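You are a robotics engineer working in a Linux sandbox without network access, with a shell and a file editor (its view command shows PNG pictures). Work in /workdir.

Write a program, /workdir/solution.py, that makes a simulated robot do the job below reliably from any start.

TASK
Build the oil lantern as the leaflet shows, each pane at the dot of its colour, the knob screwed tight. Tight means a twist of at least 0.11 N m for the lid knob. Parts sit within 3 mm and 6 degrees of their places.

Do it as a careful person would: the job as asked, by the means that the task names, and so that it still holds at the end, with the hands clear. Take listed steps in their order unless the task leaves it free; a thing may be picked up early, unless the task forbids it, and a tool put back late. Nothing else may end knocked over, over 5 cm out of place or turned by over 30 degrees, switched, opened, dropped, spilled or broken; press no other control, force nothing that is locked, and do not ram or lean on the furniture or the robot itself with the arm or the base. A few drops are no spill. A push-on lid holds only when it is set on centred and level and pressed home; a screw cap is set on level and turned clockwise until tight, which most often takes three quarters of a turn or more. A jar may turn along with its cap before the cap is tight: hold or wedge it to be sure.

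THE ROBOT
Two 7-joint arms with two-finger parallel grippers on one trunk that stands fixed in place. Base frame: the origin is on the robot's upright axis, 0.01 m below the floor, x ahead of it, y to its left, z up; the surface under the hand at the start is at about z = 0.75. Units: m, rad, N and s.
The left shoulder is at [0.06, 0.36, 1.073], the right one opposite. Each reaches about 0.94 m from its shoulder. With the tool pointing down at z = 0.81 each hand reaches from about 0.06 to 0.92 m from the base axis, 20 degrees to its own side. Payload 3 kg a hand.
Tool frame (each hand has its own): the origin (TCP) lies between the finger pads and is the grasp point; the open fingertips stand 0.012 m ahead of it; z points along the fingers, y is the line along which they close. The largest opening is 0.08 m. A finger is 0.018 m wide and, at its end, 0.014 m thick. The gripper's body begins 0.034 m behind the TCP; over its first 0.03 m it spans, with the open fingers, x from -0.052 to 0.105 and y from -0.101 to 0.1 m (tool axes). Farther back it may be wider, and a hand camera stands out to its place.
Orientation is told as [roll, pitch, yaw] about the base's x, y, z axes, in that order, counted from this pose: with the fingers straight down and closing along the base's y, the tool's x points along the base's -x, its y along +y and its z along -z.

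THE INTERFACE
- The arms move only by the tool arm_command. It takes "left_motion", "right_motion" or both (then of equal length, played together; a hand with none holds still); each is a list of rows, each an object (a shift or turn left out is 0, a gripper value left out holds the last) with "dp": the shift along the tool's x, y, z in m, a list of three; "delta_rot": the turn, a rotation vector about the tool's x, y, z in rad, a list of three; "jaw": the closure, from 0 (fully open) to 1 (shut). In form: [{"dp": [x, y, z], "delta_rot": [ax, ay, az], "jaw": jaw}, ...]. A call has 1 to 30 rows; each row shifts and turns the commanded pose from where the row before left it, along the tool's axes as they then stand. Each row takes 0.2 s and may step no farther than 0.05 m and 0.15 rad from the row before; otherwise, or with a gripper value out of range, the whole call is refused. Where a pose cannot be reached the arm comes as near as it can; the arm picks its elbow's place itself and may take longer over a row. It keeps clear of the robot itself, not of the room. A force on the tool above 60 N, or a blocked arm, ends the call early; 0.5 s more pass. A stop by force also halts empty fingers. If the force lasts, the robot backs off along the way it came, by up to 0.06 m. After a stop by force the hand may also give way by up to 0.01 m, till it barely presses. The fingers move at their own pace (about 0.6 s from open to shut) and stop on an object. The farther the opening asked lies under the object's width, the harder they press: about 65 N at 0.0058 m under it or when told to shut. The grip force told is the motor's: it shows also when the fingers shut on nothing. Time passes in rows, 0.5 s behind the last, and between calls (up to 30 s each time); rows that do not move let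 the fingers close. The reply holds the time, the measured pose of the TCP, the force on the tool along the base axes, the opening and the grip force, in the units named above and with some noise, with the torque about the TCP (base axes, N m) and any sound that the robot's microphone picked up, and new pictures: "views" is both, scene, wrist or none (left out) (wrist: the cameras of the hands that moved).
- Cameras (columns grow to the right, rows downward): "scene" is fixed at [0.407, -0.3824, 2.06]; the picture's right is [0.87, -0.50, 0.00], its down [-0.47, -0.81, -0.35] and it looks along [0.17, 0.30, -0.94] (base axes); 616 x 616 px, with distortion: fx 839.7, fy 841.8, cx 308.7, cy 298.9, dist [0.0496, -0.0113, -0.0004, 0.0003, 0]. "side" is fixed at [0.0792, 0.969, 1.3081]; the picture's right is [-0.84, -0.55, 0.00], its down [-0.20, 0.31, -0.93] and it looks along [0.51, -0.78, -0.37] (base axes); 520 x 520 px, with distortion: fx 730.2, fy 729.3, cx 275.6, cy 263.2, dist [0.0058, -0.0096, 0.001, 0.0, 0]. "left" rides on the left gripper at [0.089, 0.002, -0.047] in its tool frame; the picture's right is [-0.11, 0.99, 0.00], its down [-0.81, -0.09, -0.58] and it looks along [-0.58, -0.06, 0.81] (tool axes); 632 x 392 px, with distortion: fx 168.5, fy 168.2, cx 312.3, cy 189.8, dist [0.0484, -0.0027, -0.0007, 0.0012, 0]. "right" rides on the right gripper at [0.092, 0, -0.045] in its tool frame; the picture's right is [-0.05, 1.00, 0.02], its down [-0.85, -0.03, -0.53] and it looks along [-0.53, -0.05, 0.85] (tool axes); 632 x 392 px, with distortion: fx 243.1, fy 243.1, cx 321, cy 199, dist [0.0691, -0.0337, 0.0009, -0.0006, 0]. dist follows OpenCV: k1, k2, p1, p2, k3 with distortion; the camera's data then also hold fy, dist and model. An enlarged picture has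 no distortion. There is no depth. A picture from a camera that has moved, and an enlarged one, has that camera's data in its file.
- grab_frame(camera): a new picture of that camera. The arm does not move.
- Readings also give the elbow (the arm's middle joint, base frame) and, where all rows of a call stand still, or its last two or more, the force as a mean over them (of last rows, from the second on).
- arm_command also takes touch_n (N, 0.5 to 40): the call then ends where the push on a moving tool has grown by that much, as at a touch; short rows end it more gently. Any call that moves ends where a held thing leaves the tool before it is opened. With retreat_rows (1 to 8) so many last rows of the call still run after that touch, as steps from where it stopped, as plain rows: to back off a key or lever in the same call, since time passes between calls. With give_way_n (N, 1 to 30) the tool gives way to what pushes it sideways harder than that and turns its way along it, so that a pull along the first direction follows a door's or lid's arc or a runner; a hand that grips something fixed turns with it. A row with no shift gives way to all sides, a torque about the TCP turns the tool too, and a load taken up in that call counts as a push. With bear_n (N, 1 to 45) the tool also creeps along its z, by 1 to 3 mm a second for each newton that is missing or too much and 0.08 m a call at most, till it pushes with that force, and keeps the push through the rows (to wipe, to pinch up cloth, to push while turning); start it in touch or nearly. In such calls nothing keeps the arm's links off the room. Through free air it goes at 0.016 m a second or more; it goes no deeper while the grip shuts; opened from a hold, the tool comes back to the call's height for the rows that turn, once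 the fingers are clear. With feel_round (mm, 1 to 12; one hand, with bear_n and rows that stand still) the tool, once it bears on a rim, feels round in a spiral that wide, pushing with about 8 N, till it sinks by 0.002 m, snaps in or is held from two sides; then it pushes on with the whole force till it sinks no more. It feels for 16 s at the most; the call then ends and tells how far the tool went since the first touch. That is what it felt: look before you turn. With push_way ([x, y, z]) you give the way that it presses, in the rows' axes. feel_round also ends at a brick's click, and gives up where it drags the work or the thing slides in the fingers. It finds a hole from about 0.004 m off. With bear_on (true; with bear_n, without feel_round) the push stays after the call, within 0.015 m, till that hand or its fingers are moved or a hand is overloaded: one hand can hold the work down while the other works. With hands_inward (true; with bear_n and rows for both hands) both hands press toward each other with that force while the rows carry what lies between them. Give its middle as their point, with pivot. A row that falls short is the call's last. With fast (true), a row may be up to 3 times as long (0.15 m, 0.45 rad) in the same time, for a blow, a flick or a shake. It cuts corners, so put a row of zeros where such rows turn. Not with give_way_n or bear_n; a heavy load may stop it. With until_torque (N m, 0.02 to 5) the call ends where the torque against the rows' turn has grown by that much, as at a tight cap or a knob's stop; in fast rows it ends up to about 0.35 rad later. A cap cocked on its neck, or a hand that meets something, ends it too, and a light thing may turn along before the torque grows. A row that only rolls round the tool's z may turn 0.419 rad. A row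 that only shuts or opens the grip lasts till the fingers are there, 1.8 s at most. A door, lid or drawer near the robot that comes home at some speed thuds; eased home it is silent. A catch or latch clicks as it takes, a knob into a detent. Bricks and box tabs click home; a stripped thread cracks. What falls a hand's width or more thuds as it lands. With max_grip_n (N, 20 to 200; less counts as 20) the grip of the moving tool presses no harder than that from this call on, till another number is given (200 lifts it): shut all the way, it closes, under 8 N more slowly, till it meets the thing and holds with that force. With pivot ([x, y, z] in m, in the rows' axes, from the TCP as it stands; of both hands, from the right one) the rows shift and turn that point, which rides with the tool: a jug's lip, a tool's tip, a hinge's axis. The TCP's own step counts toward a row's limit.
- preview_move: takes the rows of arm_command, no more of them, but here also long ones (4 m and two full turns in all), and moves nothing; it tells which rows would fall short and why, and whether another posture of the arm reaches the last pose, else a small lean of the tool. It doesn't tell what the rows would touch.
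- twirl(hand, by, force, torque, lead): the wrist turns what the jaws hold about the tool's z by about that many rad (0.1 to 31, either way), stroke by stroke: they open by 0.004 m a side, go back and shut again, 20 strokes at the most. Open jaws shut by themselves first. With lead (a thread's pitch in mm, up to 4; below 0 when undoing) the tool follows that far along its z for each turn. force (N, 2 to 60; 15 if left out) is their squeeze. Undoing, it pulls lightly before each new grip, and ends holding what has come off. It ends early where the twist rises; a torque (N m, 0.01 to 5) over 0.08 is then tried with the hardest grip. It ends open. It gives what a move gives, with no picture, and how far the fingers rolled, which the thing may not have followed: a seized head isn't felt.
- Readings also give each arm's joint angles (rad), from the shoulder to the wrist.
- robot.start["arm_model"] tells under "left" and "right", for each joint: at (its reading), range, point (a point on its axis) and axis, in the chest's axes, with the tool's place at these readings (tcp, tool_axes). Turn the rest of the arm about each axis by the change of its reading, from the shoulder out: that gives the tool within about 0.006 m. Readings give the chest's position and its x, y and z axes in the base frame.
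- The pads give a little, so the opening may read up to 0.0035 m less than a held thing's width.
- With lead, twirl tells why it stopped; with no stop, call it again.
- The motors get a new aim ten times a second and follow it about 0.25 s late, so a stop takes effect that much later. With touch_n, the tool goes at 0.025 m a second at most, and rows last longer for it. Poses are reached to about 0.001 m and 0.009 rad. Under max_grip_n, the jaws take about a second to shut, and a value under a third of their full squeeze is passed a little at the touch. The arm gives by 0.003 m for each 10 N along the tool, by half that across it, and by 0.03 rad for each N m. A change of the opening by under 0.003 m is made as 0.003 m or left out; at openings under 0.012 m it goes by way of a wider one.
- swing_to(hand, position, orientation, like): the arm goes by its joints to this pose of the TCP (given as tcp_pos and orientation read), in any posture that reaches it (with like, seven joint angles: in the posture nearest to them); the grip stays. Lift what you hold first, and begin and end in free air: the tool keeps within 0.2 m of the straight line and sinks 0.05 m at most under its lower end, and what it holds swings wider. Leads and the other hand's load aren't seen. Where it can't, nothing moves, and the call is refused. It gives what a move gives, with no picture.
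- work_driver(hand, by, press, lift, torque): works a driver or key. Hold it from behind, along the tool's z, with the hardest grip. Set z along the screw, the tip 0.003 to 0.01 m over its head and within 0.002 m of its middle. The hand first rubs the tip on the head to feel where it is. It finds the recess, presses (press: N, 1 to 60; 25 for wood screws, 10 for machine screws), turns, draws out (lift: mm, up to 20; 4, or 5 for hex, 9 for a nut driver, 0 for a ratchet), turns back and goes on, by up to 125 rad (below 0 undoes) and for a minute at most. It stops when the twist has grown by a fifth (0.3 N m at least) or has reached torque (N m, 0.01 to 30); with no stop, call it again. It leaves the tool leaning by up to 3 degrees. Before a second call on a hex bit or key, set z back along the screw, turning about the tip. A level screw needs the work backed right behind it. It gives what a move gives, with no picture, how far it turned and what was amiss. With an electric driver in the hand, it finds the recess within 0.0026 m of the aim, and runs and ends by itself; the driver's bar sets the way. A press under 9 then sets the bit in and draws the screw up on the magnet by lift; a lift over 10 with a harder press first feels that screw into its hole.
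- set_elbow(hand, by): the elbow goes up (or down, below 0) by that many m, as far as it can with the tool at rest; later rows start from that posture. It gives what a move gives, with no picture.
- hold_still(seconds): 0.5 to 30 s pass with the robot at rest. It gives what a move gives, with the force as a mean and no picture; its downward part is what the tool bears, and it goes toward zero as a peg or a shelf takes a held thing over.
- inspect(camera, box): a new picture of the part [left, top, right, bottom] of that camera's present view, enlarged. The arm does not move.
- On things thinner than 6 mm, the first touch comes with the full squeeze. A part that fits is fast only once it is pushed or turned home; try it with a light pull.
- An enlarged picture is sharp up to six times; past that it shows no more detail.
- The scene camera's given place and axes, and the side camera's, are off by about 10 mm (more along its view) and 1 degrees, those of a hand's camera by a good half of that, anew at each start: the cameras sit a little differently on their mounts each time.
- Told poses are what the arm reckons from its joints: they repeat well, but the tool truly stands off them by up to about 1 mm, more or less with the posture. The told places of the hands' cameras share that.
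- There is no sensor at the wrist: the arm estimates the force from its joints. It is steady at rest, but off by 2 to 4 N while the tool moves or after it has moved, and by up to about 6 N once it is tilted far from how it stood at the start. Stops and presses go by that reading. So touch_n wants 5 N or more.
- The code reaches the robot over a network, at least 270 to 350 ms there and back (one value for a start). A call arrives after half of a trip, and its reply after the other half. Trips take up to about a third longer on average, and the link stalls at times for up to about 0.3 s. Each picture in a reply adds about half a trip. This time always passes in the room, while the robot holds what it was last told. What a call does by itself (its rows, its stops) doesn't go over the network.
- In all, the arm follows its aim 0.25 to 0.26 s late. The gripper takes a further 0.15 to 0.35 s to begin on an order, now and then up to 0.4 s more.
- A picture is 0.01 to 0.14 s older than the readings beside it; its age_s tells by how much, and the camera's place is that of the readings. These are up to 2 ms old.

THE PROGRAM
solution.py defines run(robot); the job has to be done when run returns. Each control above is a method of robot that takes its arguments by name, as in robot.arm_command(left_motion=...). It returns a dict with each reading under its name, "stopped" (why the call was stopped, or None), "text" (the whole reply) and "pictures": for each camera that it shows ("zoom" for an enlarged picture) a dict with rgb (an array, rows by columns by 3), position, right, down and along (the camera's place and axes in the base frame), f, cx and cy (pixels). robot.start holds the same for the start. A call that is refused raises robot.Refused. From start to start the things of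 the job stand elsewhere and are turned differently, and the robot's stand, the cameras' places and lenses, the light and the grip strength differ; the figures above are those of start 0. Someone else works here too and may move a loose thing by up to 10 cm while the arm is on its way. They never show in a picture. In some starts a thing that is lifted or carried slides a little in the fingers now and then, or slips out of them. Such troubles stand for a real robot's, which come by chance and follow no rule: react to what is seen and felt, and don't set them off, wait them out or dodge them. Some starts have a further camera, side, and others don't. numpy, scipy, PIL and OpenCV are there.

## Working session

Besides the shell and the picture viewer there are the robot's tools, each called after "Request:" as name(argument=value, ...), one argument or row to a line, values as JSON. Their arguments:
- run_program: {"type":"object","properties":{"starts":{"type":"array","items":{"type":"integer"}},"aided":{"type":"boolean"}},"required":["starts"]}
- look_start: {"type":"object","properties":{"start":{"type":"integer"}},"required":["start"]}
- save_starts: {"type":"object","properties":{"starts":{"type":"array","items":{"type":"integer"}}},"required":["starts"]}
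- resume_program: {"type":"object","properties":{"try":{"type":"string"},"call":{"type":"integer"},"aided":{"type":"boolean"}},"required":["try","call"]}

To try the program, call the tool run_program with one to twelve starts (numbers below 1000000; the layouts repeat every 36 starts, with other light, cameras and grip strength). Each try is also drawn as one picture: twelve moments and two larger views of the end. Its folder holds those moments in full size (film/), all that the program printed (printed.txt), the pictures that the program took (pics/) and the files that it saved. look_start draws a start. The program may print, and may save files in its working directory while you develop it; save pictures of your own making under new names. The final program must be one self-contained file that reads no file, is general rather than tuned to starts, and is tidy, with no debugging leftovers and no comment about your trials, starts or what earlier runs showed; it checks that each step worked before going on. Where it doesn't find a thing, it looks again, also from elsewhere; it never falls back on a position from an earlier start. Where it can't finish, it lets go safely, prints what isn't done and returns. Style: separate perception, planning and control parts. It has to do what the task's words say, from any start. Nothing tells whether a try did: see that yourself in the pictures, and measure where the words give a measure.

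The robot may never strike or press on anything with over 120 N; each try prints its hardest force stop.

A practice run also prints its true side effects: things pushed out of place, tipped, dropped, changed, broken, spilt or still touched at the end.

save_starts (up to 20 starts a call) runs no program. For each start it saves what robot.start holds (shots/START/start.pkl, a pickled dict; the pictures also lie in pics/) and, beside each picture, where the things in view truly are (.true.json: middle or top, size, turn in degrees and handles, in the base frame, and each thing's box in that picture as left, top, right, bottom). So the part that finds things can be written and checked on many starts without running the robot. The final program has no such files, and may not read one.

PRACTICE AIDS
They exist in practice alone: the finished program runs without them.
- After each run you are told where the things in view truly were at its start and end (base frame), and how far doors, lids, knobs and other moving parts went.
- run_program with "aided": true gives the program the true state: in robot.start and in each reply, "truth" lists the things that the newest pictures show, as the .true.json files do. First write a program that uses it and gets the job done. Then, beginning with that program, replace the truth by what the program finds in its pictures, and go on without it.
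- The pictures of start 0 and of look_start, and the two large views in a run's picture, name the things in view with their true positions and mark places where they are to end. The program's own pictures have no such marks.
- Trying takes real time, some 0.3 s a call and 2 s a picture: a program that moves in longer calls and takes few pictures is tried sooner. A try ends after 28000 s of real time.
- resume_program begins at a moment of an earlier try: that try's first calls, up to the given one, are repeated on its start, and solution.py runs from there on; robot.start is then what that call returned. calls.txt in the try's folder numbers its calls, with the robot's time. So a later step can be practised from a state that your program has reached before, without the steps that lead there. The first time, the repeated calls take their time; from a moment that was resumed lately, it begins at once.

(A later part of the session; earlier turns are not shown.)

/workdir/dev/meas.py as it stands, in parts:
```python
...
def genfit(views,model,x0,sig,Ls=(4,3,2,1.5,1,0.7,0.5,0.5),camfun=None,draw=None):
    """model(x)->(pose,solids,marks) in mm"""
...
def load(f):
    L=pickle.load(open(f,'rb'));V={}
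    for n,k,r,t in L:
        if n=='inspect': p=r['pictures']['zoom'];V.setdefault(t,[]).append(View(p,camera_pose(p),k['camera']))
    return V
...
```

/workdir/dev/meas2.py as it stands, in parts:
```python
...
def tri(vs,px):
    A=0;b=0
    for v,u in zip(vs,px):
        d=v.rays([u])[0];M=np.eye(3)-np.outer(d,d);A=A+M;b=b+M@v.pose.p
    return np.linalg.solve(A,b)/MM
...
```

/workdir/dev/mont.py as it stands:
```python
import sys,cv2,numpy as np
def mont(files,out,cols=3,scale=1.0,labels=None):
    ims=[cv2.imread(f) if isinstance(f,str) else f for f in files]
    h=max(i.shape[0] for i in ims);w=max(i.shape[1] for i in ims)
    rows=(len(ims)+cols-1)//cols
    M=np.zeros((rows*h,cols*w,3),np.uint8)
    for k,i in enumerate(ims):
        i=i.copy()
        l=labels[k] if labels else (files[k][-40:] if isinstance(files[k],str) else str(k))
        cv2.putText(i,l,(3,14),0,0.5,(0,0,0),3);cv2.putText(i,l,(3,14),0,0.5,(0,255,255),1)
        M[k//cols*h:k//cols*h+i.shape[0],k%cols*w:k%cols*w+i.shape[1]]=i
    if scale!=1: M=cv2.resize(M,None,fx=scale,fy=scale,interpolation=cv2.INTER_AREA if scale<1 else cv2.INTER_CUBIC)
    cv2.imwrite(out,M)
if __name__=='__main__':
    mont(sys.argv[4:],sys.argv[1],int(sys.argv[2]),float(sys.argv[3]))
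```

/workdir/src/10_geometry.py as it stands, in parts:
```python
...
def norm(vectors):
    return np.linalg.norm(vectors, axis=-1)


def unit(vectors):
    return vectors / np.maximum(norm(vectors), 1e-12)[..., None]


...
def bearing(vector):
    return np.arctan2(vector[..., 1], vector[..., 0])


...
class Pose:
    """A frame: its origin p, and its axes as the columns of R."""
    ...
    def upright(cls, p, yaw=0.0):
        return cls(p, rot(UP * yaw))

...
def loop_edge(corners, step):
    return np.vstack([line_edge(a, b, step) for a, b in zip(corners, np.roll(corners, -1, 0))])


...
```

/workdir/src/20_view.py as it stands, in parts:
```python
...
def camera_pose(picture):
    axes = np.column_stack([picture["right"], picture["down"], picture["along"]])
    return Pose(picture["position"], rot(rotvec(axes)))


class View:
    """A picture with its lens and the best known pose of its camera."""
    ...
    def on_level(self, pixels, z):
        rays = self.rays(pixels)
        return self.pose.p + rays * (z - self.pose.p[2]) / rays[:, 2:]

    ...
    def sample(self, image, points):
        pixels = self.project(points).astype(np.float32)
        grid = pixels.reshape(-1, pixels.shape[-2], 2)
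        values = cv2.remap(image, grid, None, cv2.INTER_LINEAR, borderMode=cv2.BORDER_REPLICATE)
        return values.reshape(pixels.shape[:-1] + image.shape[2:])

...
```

Request:
run_program(
  starts=[0,6,14],
  aided=true,
)

```text
start 0: the program ran to its end; ended at 30 s after 27 calls; force stops 0; side effects: none; picture: runs/016_start0/film.png
truly, at the start (base frame, m): grooved post middle [0.596, 0.243, 0.809], turned 159.0 degrees; grooved post middle [0.597, 0.194, 0.809], turned -118.0 degrees; grooved post middle [0.643, 0.244, 0.809], turned 6.0 degrees; grooved post middle [0.644, 0.195, 0.809], turned -63.0 degrees; grooved post middle [0.69, 0.245, 0.809], turned -175.0 degrees; grooved post middle [0.691, 0.196, 0.809], turned -135.0 degrees; red pane middle [0.917, -0.084, 0.794], turned -81.0 degrees; orange pane middle [0.751, -0.111, 0.794], turned 99.0 degrees; yellow pane middle [0.784, -0.106, 0.794], turned 99.0 degrees; green pane middle [0.851, -0.095, 0.794], turned 99.0 degrees; blue pane middle [0.884, -0.089, 0.794], turned 99.0 degrees; purple pane middle [0.817, -0.1, 0.794], turned -81.0 degrees; drip dish middle [0.826, -0.271, 0.757], turned -64.0 degrees; candle cup middle [0.767, 0.184, 0.761], turned 99.0 degrees; votive candle middle [0.732, 0.353, 0.766], turned -106.0 degrees; lantern crown middle [0.7, -0.326, 0.755], turned -17.0 degrees
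truly, at the end (base frame, m): grooved post middle [0.596, 0.243, 0.809], turned 159.0 degrees; grooved post middle [0.597, 0.194, 0.809], turned -118.0 degrees; grooved post middle [0.643, 0.244, 0.809], turned 6.0 degrees; grooved post middle [0.644, 0.195, 0.809], turned -63.0 degrees; grooved post middle [0.69, 0.245, 0.809], turned -175.0 degrees; grooved post middle [0.691, 0.196, 0.809], turned -135.0 degrees; red pane middle [0.917, -0.084, 0.794], turned -81.0 degrees; orange pane middle [0.751, -0.111, 0.794], turned 99.0 degrees; yellow pane middle [0.784, -0.106, 0.794], turned 99.0 degrees; green pane middle [0.851, -0.095, 0.794], turned 99.0 degrees; blue pane middle [0.884, -0.089, 0.794], turned 99.0 degrees; purple pane middle [0.817, -0.1, 0.794], turned -81.0 degrees; drip dish middle [0.826, -0.271, 0.757], turned -64.0 degrees; candle cup middle [0.767, 0.184, 0.761], turned 99.0 degrees; votive candle middle [0.732, 0.353, 0.766], turned -106.0 degrees; lantern crown middle [0.7, -0.326, 0.755], turned -17.0 degrees

start 6: the program ran to its end; ended at 29 s after 27 calls; force stops 0; side effects: none; picture: runs/016_start6/film.png
truly, at the start (base frame, m): grooved post middle [0.629, 0.063, 0.809], turned 64.0 degrees; grooved post middle [0.623, 0.012, 0.809], turned -99.0 degrees; grooved post middle [0.678, 0.058, 0.809], turned -124.0 degrees; grooved post middle [0.673, 0.007, 0.809], turned 16.0 degrees; grooved post middle [0.727, 0.053, 0.809], turned -78.0 degrees; grooved post middle [0.722, 0.001, 0.809], turned 72.0 degrees; red pane middle [0.509, -0.318, 0.792], turned 97.0 degrees; orange pane middle [0.687, -0.296, 0.792], turned -83.0 degrees; yellow pane middle [0.616, -0.305, 0.792], turned 97.0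 degrees; green pane middle [0.58, -0.309, 0.792], turned 97.0 degrees; blue pane middle [0.545, -0.313, 0.792], turned 97.0 degrees; purple pane middle [0.651, -0.3, 0.792], turned -83.0 degrees; drip dish middle [0.866, 0.011, 0.754], turned 29.0 degrees; candle cup middle [0.738, -0.482, 0.758], turned 118.0 degrees; votive candle middle [0.607, 0.121, 0.763], turned 85.0 degrees; lantern crown middle [0.454, -0.466, 0.751], turned -179.0 degrees
truly, at the end (base frame, m): grooved post middle [0.629, 0.063, 0.809], turned 64.0 degrees; grooved post middle [0.623, 0.012, 0.809], turned -99.0 degrees; grooved post middle [0.678, 0.058, 0.809], turned -124.0 degrees; grooved post middle [0.673, 0.007, 0.809], turned 16.0 degrees; grooved post middle [0.727, 0.053, 0.809], turned -78.0 degrees; grooved post middle [0.722, 0.001, 0.809], turned 72.0 degrees; red pane middle [0.509, -0.318, 0.792], turned 97.0 degrees; orange pane middle [0.687, -0.296, 0.792], turned -83.0 degrees; yellow pane middle [0.616, -0.305, 0.792], turned 97.0 degrees; green pane middle [0.58, -0.309, 0.792], turned 97.0 degrees; blue pane middle [0.545, -0.313, 0.792], turned 97.0 degrees; purple pane middle [0.651, -0.3, 0.792], turned -83.0 degrees; drip dish middle [0.866, 0.011, 0.754], turned 29.0 degrees; candle cup middle [0.738, -0.482, 0.758], turned 118.0 degrees; votive candle middle [0.607, 0.121, 0.763], turned 85.0 degrees; lantern crown middle [0.454, -0.466, 0.751], turned -179.0 degrees

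start 14: the program ran to its end; ended at 28 s after 26 calls; force stops 0; side effects: none; picture: runs/016_start14/film.png
truly, at the start (base frame, m): grooved post middle [0.619, 0.062, 0.8], turned 105.0 degrees; grooved post middle [0.603, 0.015, 0.8], turned 91.0 degrees; grooved post middle [0.663, 0.047, 0.8], turned -106.0 degrees; grooved post middle [0.648, 0.001, 0.8], turned -131.0 degrees; grooved post middle [0.708, 0.032, 0.8], turned 73.0 degrees; grooved post middle [0.692, -0.014, 0.8], turned 44.0 degrees; red pane middle [0.583, -0.318, 0.784], turned -92.0 degrees; orange pane middle [0.616, -0.319, 0.784], turned 88.0 degrees; yellow pane middle [0.549, -0.316, 0.784], turned 88.0 degrees; green pane middle [0.65, -0.32, 0.784], turned -92.0 degrees; blue pane middle [0.684, -0.322, 0.784], turned 88.0 degrees; purple pane middle [0.717, -0.323, 0.784], turned 88.0 degrees; drip dish middle [0.822, -0.095, 0.748], turned 142.0 degrees; candle cup middle [0.501, -0.158, 0.751], turned 109.0 degrees; votive candle middle [0.858, 0.113, 0.757], turned -70.0 degrees; lantern crown middle [0.548, -0.476, 0.745], turned -68.0 degrees
truly, at the end (base frame, m): grooved post middle [0.619, 0.062, 0.8], turned 105.0 degrees; grooved post middle [0.603, 0.015, 0.8], turned 91.0 degrees; grooved post middle [0.663, 0.047, 0.8], turned -106.0 degrees; grooved post middle [0.648, 0.001, 0.8], turned -131.0 degrees; grooved post middle [0.708, 0.032, 0.8], turned 73.0 degrees; grooved post middle [0.692, -0.014, 0.8], turned 44.0 degrees; red pane middle [0.583, -0.318, 0.784], turned -92.0 degrees; orange pane middle [0.616, -0.319, 0.784], turned 88.0 degrees; yellow pane middle [0.549, -0.316, 0.784], turned 88.0 degrees; green pane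 middle [0.65, -0.32, 0.784], turned -92.0 degrees; blue pane middle [0.684, -0.322, 0.784], turned 88.0 degrees; purple pane middle [0.717, -0.323, 0.784], turned 88.0 degrees; drip dish middle [0.822, -0.095, 0.748], turned 142.0 degrees; candle cup middle [0.501, -0.158, 0.751], turned 109.0 degrees; votive candle middle [0.858, 0.113, 0.757], turned -70.0 degrees; lantern crown middle [0.548, -0.476, 0.745], turned -68.0 degrees
```

```bash
cd /workdir; for d in $(ls -d runs/* | tail -3); do grep -v '^ *$' $d/printed.txt | cut -c1-1500; done
```

```text
1 hand t=2.6 real=1.0 [0.28  0.5   1.018] err [-0.5  0.1 -1.5] [-3. -4. -4.] F [-0.4, 0.3, -0.3] T [-0.03, -0.15, 0.04] w 0.0799 0.0 None ["left joints allow a turn about the tool's z of: [4.538, -2.967]"]
2 hand t=6.1 real=1.3 [ 0.281 -0.5    1.021] err [0.7 0.  0.7] [2. 4. 3.] F [-0.5, 0.7, -0.4] T [-0.03, -0.01, 0.07] w 0.0799 0.0 None ["right joints allow a turn about the tool's z of: [2.967, -4.538]"]
every row is in reach
21 hand t=20.3 real=1.4 [0.701 0.101 1.102] err [0.6 0.9 2.3] [-1. -1.  4.] F [-2.0, 1.5, 1.9] T [-0.11, 0.18, -0.15] w 0.0799 0.1 None ["left joints allow a turn about the tool's z of: [5.061, -0.524]"]
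[{'name': 'drip dish', 'centre': [0.826, -0.271, 0.757], 'size': [0.052, 0.052, 0.015], 'yaw': -64.0, 'tilt': 0, 'foot_top_z': [0.75, 0.765]}, {'name': 'candle cup', 'centre': [0.767, 0.184, 0.761], 'size': [0.044, 0.044, 0.022], 'yaw': 99.0, 'tilt': 0, 'foot_top_z': [0.75, 0.772]}, {'name': 'votive candle', 'centre': [0.732, 0.353, 0.766], 'size': [0.036, 0.036, 0.033], 'yaw': -106.0, 'tilt': 0, 'foot_top_z': [0.75, 0.782]}, {'name': 'lantern crown', 'centre': [0.7, -0.326, 0.755], 'size': [0.143, 0.124, 0.01], 'yaw': -17.0, 'tilt': 0, 'foot_top_z': [0.75, 0.76]}]
23 hand t=23.5 real=1.1 [0.451 0.251 0.999] err [ 1.1  1.1 -1. ] [-3. -8. -4.] F [1.0, -0.7, 0.0] T [0.05, 0.18, -0.21] w 0.0799 0.0 None ["left joints allow a turn about the tool's z of: [3.84, -2.618]"]
25 hand t=26.6 real=1.0 [0.279 0.499 1.022] err [-1.3 -1.4  1.6] [-0.  4.  1.] F [-1.2, 0.2, -1.7] T [-0.15, -0.06, -0.12] w 0.0799 0.2 None ["left joints allow a turn about the tool's z of: [4.538, -2.967]"]
26 hand t=28.8 real=1.1 [ 0.45  -0.25   0.999] err [-0.1  0.1 -0.7] [0. 0. 0.] F [0.3, -0.4, -0.2] T [0.15, 0.01, 0.1] w 0.0799 0.0 None ["right joints allow a turn about the tool's z of: [1.92, -3.84]"]
1 hand t=2.7 real=1.0 [0.28 0.5  1.02] err [-0.1 -0.1 -0.4] [ 2. -4. -4.] F [-1.7, -0.7, -1.2] T [0.05, -0.17, -0.01] w 0.0801 0.0 None ["left joints allow a turn about the tool's z of: [4.538, -2.967]"]
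2 hand t=5.8 real=1.1 [ 0.28  -0.5    1.021] err [ 0.2 -0.2  1. ] [-4.  0.  1.] F [0.5, -0.6, 1.0] T [0.14, 0.01, -0.06] w 0.0801 0.1 None ["right joints allow a turn about the tool's z of: [2.967, -4.538]"]
every row is in reach
20 hand t=18.9 real=1.6 [0.703 0.103 1.101] err [2.7 2.6 0.8] [-3. -1.  4.] F [-2.3, -0.8, -0.7] T [0.0, -0.09, 0.03] w 0.0801 0.0 None ["left joints allow a turn about the tool's z of: [5.061, -0.524]"]
[{'name': 'drip dish', 'centre': [0.822, -0.095, 0.748], 'size': [0.052, 0.052, 0.015], 'yaw': 142.0, 'tilt': 0, 'foot_top_z': [0.74, 0.755]}, {'name': 'candle cup', 'centre': [0.501, -0.158, 0.751], 'size': [0.044, 0.044, 0.022], 'yaw': 109.0, 'tilt': 0, 'foot_top_z': [0.74, 0.763]}, {'name': 'votive candle', 'centre': [0.858, 0.113, 0.757], 'size': [0.036, 0.036, 0.033], 'yaw': -70.0, 'tilt': 0, 'foot_top_z': [0.74, 0.773]}, {'name': 'lantern crown', 'centre': [0.548, -0.476, 0.745], 'size': [0.143, 0.124, 0.01], 'yaw': -68.0, 'tilt': 0, 'foot_top_z': [0.74, 0.751]}]
22 hand t=22.3 real=1.1 [0.45  0.251 1.001] err [-0.5  0.7  1.1] [1. 3. 2.] F [-1.6, -0.1, -0.2] T [0.08, -0.23, -0.1] w 0.0801 0.1 None ["left joints allow a turn about the tool's z of: [3.84, -2.618]"]
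24 hand t=25.1 real=1.1 [0.28  0.499 1.02 ] err [ 0.2 -0.5 -0.5] [-9. -5. -3.] F [-1.0, -1.0, 0.7] T [0.11, 0.02, 0.05] w 0.0801 0.1 None ["left joints allow a turn about the tool's z of: [4.538, -2.967]"]
25 hand t=27.5 real=0.9 [ 0.45  -0.249  1.001] err [-0.2  0.7  1.1] [-2. -4.  1.] F [-1.8, -0.9, -0.3] T [0.15, -0.27, -0.03] w 0.0801 0.0 None ["right joints allow a turn about the tool's z of: [1.92, -3.84]"]
1 hand t=3.1 real=1.2 [0.281 0.5   1.021] err [1.2 0.3 0.8] [-1.  2. -5.] F [0.9, -1.0, -0.3] T [0.09, 0.02, -0.07] w 0.0799 0.0 None ["left joints allow a turn about the tool's z of: [4.538, -2.967]"]
2 hand t=6.3 real=1.2 [ 0.281 -0.5    1.02 ] err [0.6 0.4 0.2] [ 3. -1.  4.] F [0.2, 0.5, -0.5] T [-0.14, -0.03, -0.26] w 0.0799 0.1 None ["right joints allow a turn about the tool's z of: [2.967, -4.538]"]
every row is in reach
21 hand t=19.7 real=1.3 [0.7 0.1 1.1] err [0.1 0.1 0.2] [6. 4. 1.] F [4.1, 0.9, -1.9] T [-0.22, -0.22, -0.39] w 0.0799 0.0 None ["left joints allow a turn about the tool's z of: [5.061, -0.524]"]
[{'name': 'drip dish', 'centre': [0.866, 0.011, 0.754], 'size': [0.056, 0.056, 0.016], 'yaw': 29.0, 'tilt': 0, 'foot_top_z': [0.746, 0.762]}, {'name': 'candle cup', 'centre': [0.738, -0.482, 0.758], 'size': [0.047, 0.047, 0.024], 'yaw': 118.0, 'tilt': 0, 'foot_top_z': [0.746, 0.769]}, {'name': 'votive candle', 'centre': [0.607, 0.121, 0.763], 'size': [0.038, 0.038, 0.035], 'yaw': 85.0, 'tilt': 0, 'foot_top_z': [0.746, 0.78]}, {'name': 'lantern crown', 'centre': [0.454, -0.466, 0.751], 'size': [0.151, 0.131, 0.011], 'yaw': -179.0, 'tilt': 0, 'foot_top_z': [0.746, 0.757]}]
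23 hand t=22.9 real=1.0 [0.451 0.249 0.998] err [ 0.5 -0.9 -2.2] [ -7. -12.  -3.] F [-1.2, -0.6, 0.7] T [0.27, -0.13, -0.11] w 0.0799 0.0 None ["left joints allow a turn about the tool's z of: [3.84, -2.618]"]
25 hand t=25.8 real=0.9 [0.279 0.499 1.021] err [-0.6 -0.7  1.4] [ 0.  0. -1.] F [0.0, -2.3, 0.5] T [0.34, -0.15, -0.07] w 0.0799 0.1 None ["left joints allow a turn about the tool's z of: [4.538, -2.967]"]
26 hand t=28.2 real=1.1 [ 0.451 -0.25   0.999] err [ 0.6  0.2 -1.3] [-2. -1. -4.] F [-0.5, 0.4, -0.5] T [0.0, -0.08, -0.2] w 0.0799 0.0 None ["right joints allow a turn about the tool's z of: [1.92, -3.84]"]
```

```bash
cd /workdir && cat > dev/t1.py <<'EOF'
import pickle,sys,cv2
sys.path.insert(0,'dev')
from mont import mont
ims=[]
for s in (0,6,14):
    L=pickle.load(open(f'runs/016_start{s}/x1.pkl','rb'))
    g=[r['pictures'] for n,k,r,t in L if n=='grab_frame']
    ims+=[g[0]['scene']['rgb'][...,::-1],g[1]['left']['rgb'][...,::-1]]
    z=[(k,r['pictures']['zoom']) for n,k,r,t in L if n=='inspect']
    ims.append(z[len(z)//2][1]['rgb'][...,::-1])
    print(len(z),z[0][0],{k:v for k,v in z[0][1].items() if k!='rgb'},z[0][1]['rgb'].shape,g[0]['scene']['along'])
mont(ims,'view/a.png',3,0.8)
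EOF
python3 dev/t1.py
```

```text
16 {'camera': 'scene', 'box': [0, 0, 218, 218]} {'position': array([ 0.407 , -0.3824,  2.06  ]), 'right': array([ 0.8656, -0.5007,  0.    ]), 'down': array([-0.4694, -0.8115, -0.3479]), 'along': array([ 0.1742,  0.3012, -0.9375]), 'f': 2388.8, 'cx': 872.3, 'cy': 843.1, 'age_s': 0.032} (616, 616, 3) [ 0.1742  0.3012 -0.9375]
16 {'camera': 'scene', 'box': [0, 0, 238, 238]} {'position': array([0.6251, 0.1511, 1.769 ]), 'right': array([-1.    , -0.0011,  0.    ]), 'down': array([-0.0011,  0.9655, -0.2604]), 'along': array([ 3.000e-04, -2.604e-01, -9.655e-01]), 'f': 1780.2, 'cx': 822.4, 'cy': 757.5, 'age_s': 0.084} (616, 616, 3) [ 3.000e-04 -2.604e-01 -9.655e-01]
15 {'camera': 'scene', 'box': [0, 0, 216, 216]} {'position': array([0.7112, 0.0189, 1.7858]), 'right': array([-0.795 ,  0.6066,  0.    ]), 'down': array([ 0.5946,  0.7792, -0.198 ]), 'along': array([-0.1201, -0.1574, -0.9802]), 'f': 1797.9, 'cx': 900.7, 'cy': 930.6, 'age_s': 0.079} (616, 616, 3) [-0.1201 -0.1574 -0.9802]
```

View /workdir/view/a.png

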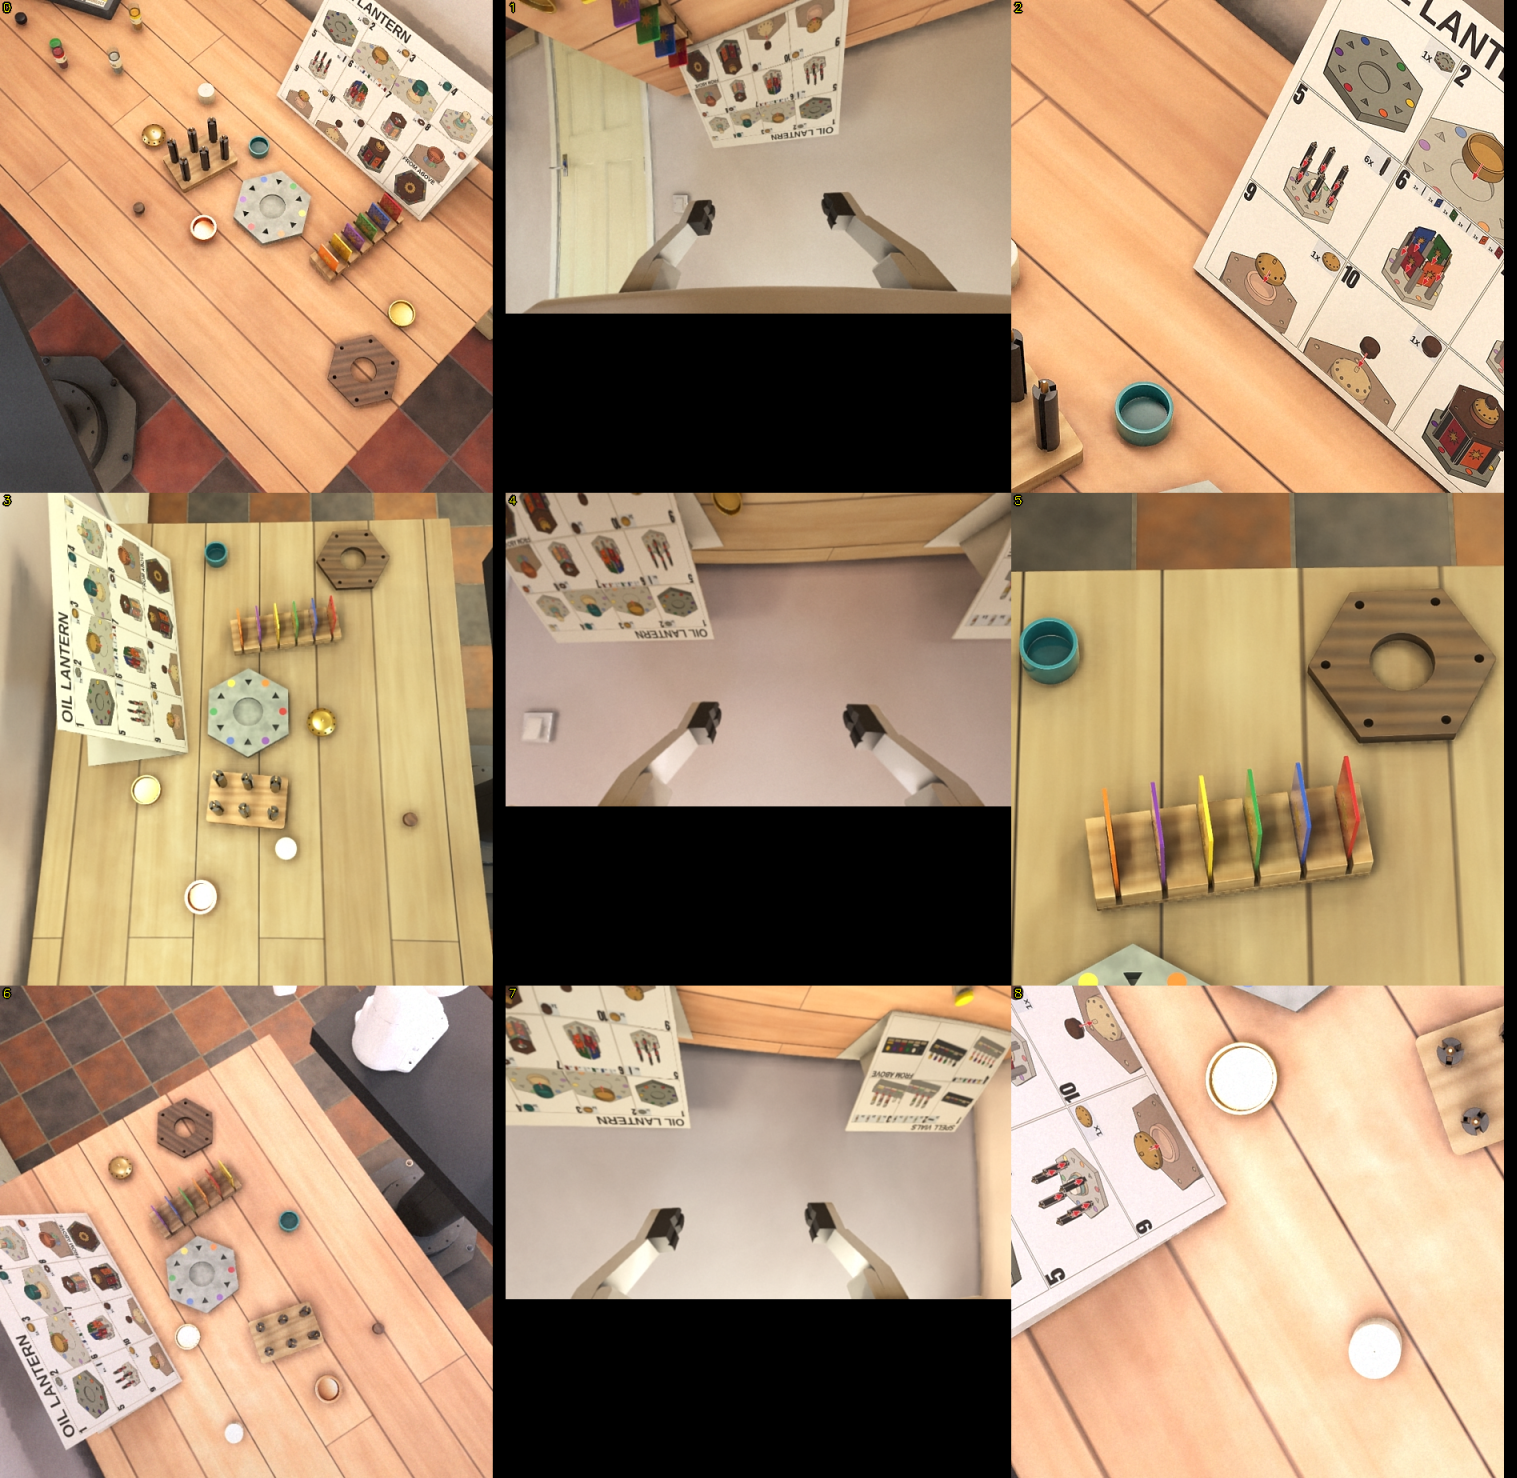

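```bash
cd /workdir && cat > dev/t1.py <<'EOF'
from meas import *
from meas2 import tri
for s,z,fl,fr,tl,htl in ((6,.746,(234,322),(221,86),(70,295),(260,182)),(14,.74,(226,494),(107,286),(82,579),(231,177)),(0,.75,(347,120),(526,274),None,(417,165))):
    L=pickle.load(open(f'/workdir/runs/016_start{s}/x1.pkl','rb'))
    g=[r['pictures'] for n,k,r,t in L if n=='grab_frame']
    a,b=[View(p,camera_pose(p)) for p in(g[0]['scene'],g[1]['left'])]
    F=a.on_level([fl,fr],z);u=unit(F[0]-F[1]);print(s,F,norm(F[0]-F[1]),'yaw',bearing(u)/DEG-90,'bearing',bearing(F.mean(0))/DEG)
    if tl:
        T=tri([a,b],[tl,htl])*MM-F[0];print(T,norm(T),np.arcsin(T[2]/norm(T))/DEG,T@u)
    sp=L[0][2]['pictures']['side'];sv=View(sp,camera_pose(sp))
    vs=[View(r['pictures']['zoom'],a.pose) for n,k,r,t in L if n=='inspect']
    c=F.mean(0)
    def card(x):
        W,H,l=x[3:6];P=Pose.upright((x[0]*MM,x[1]*MM,z),x[2]*DEG)@Pose(R=rot(-EY*l*DEG))
        return P,[],[loop_edge(np.array([(0,-W,0),(0,W,0),(H,W,0),(H,-W,0)]),10)]
    dr=[];x=genfit([a,b,sv],card,np.array([c[0]/MM,c[1]/MM,bearing(u)/DEG-90,norm(F[0]-F[1])/MM/2,320.1,50]),[20,20,5,20,30,10],Ls=(25,20,15,12,10,10,8),draw=dr)
    P=card(x)[0];gy,gx=np.meshgrid(np.arange(260,-260,-1.),np.arange(360,-20,-1.))
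    im=a.sample(a.rgb,P(np.stack([gx,gy,0*gx],-1)*MM))[...,::-1]
    D=globals().setdefault('D',[]);D+=[dr[0],dr[2],im.copy()]
mont(D,'/workdir/view/a.png',3,0.75)
EOF
cd dev && python3 t1.py
```

```text
6 [[ 0.755 -0.078  0.746]
 [ 0.79  -0.486  0.746]] 0.40936458485286475 yaw 4.849263977027476 bearing -20.05858753107446
[0.158 0.034 0.262] 0.30789948893960845 58.22703329644946 0.020837747433831454
[ 780.836 -279.969    6.123  203.354  318.462   53.212] n 257 med 1.449
14 [[ 0.869 -0.016  0.74 ]
 [ 0.828 -0.426  0.74 ]] 0.41227286652641126 yaw -5.6697528705554845 bearing -14.620113391402667
[ 0.143 -0.017  0.274] 0.3091863125480973 62.23880567049154 -0.00229034595913358
[ 852.835 -223.618   -4.361  207.935  320.27    49.107] n 193 med 1.711
0 [[ 0.882  0.301  0.75 ]
 [ 0.988 -0.106  0.75 ]] 0.4199188938609398 yaw 14.64420118520762 bearing 5.959285449666988
[933.115  95.603  14.206 208.162 310.658  52.088] n 320 med 1.365
```

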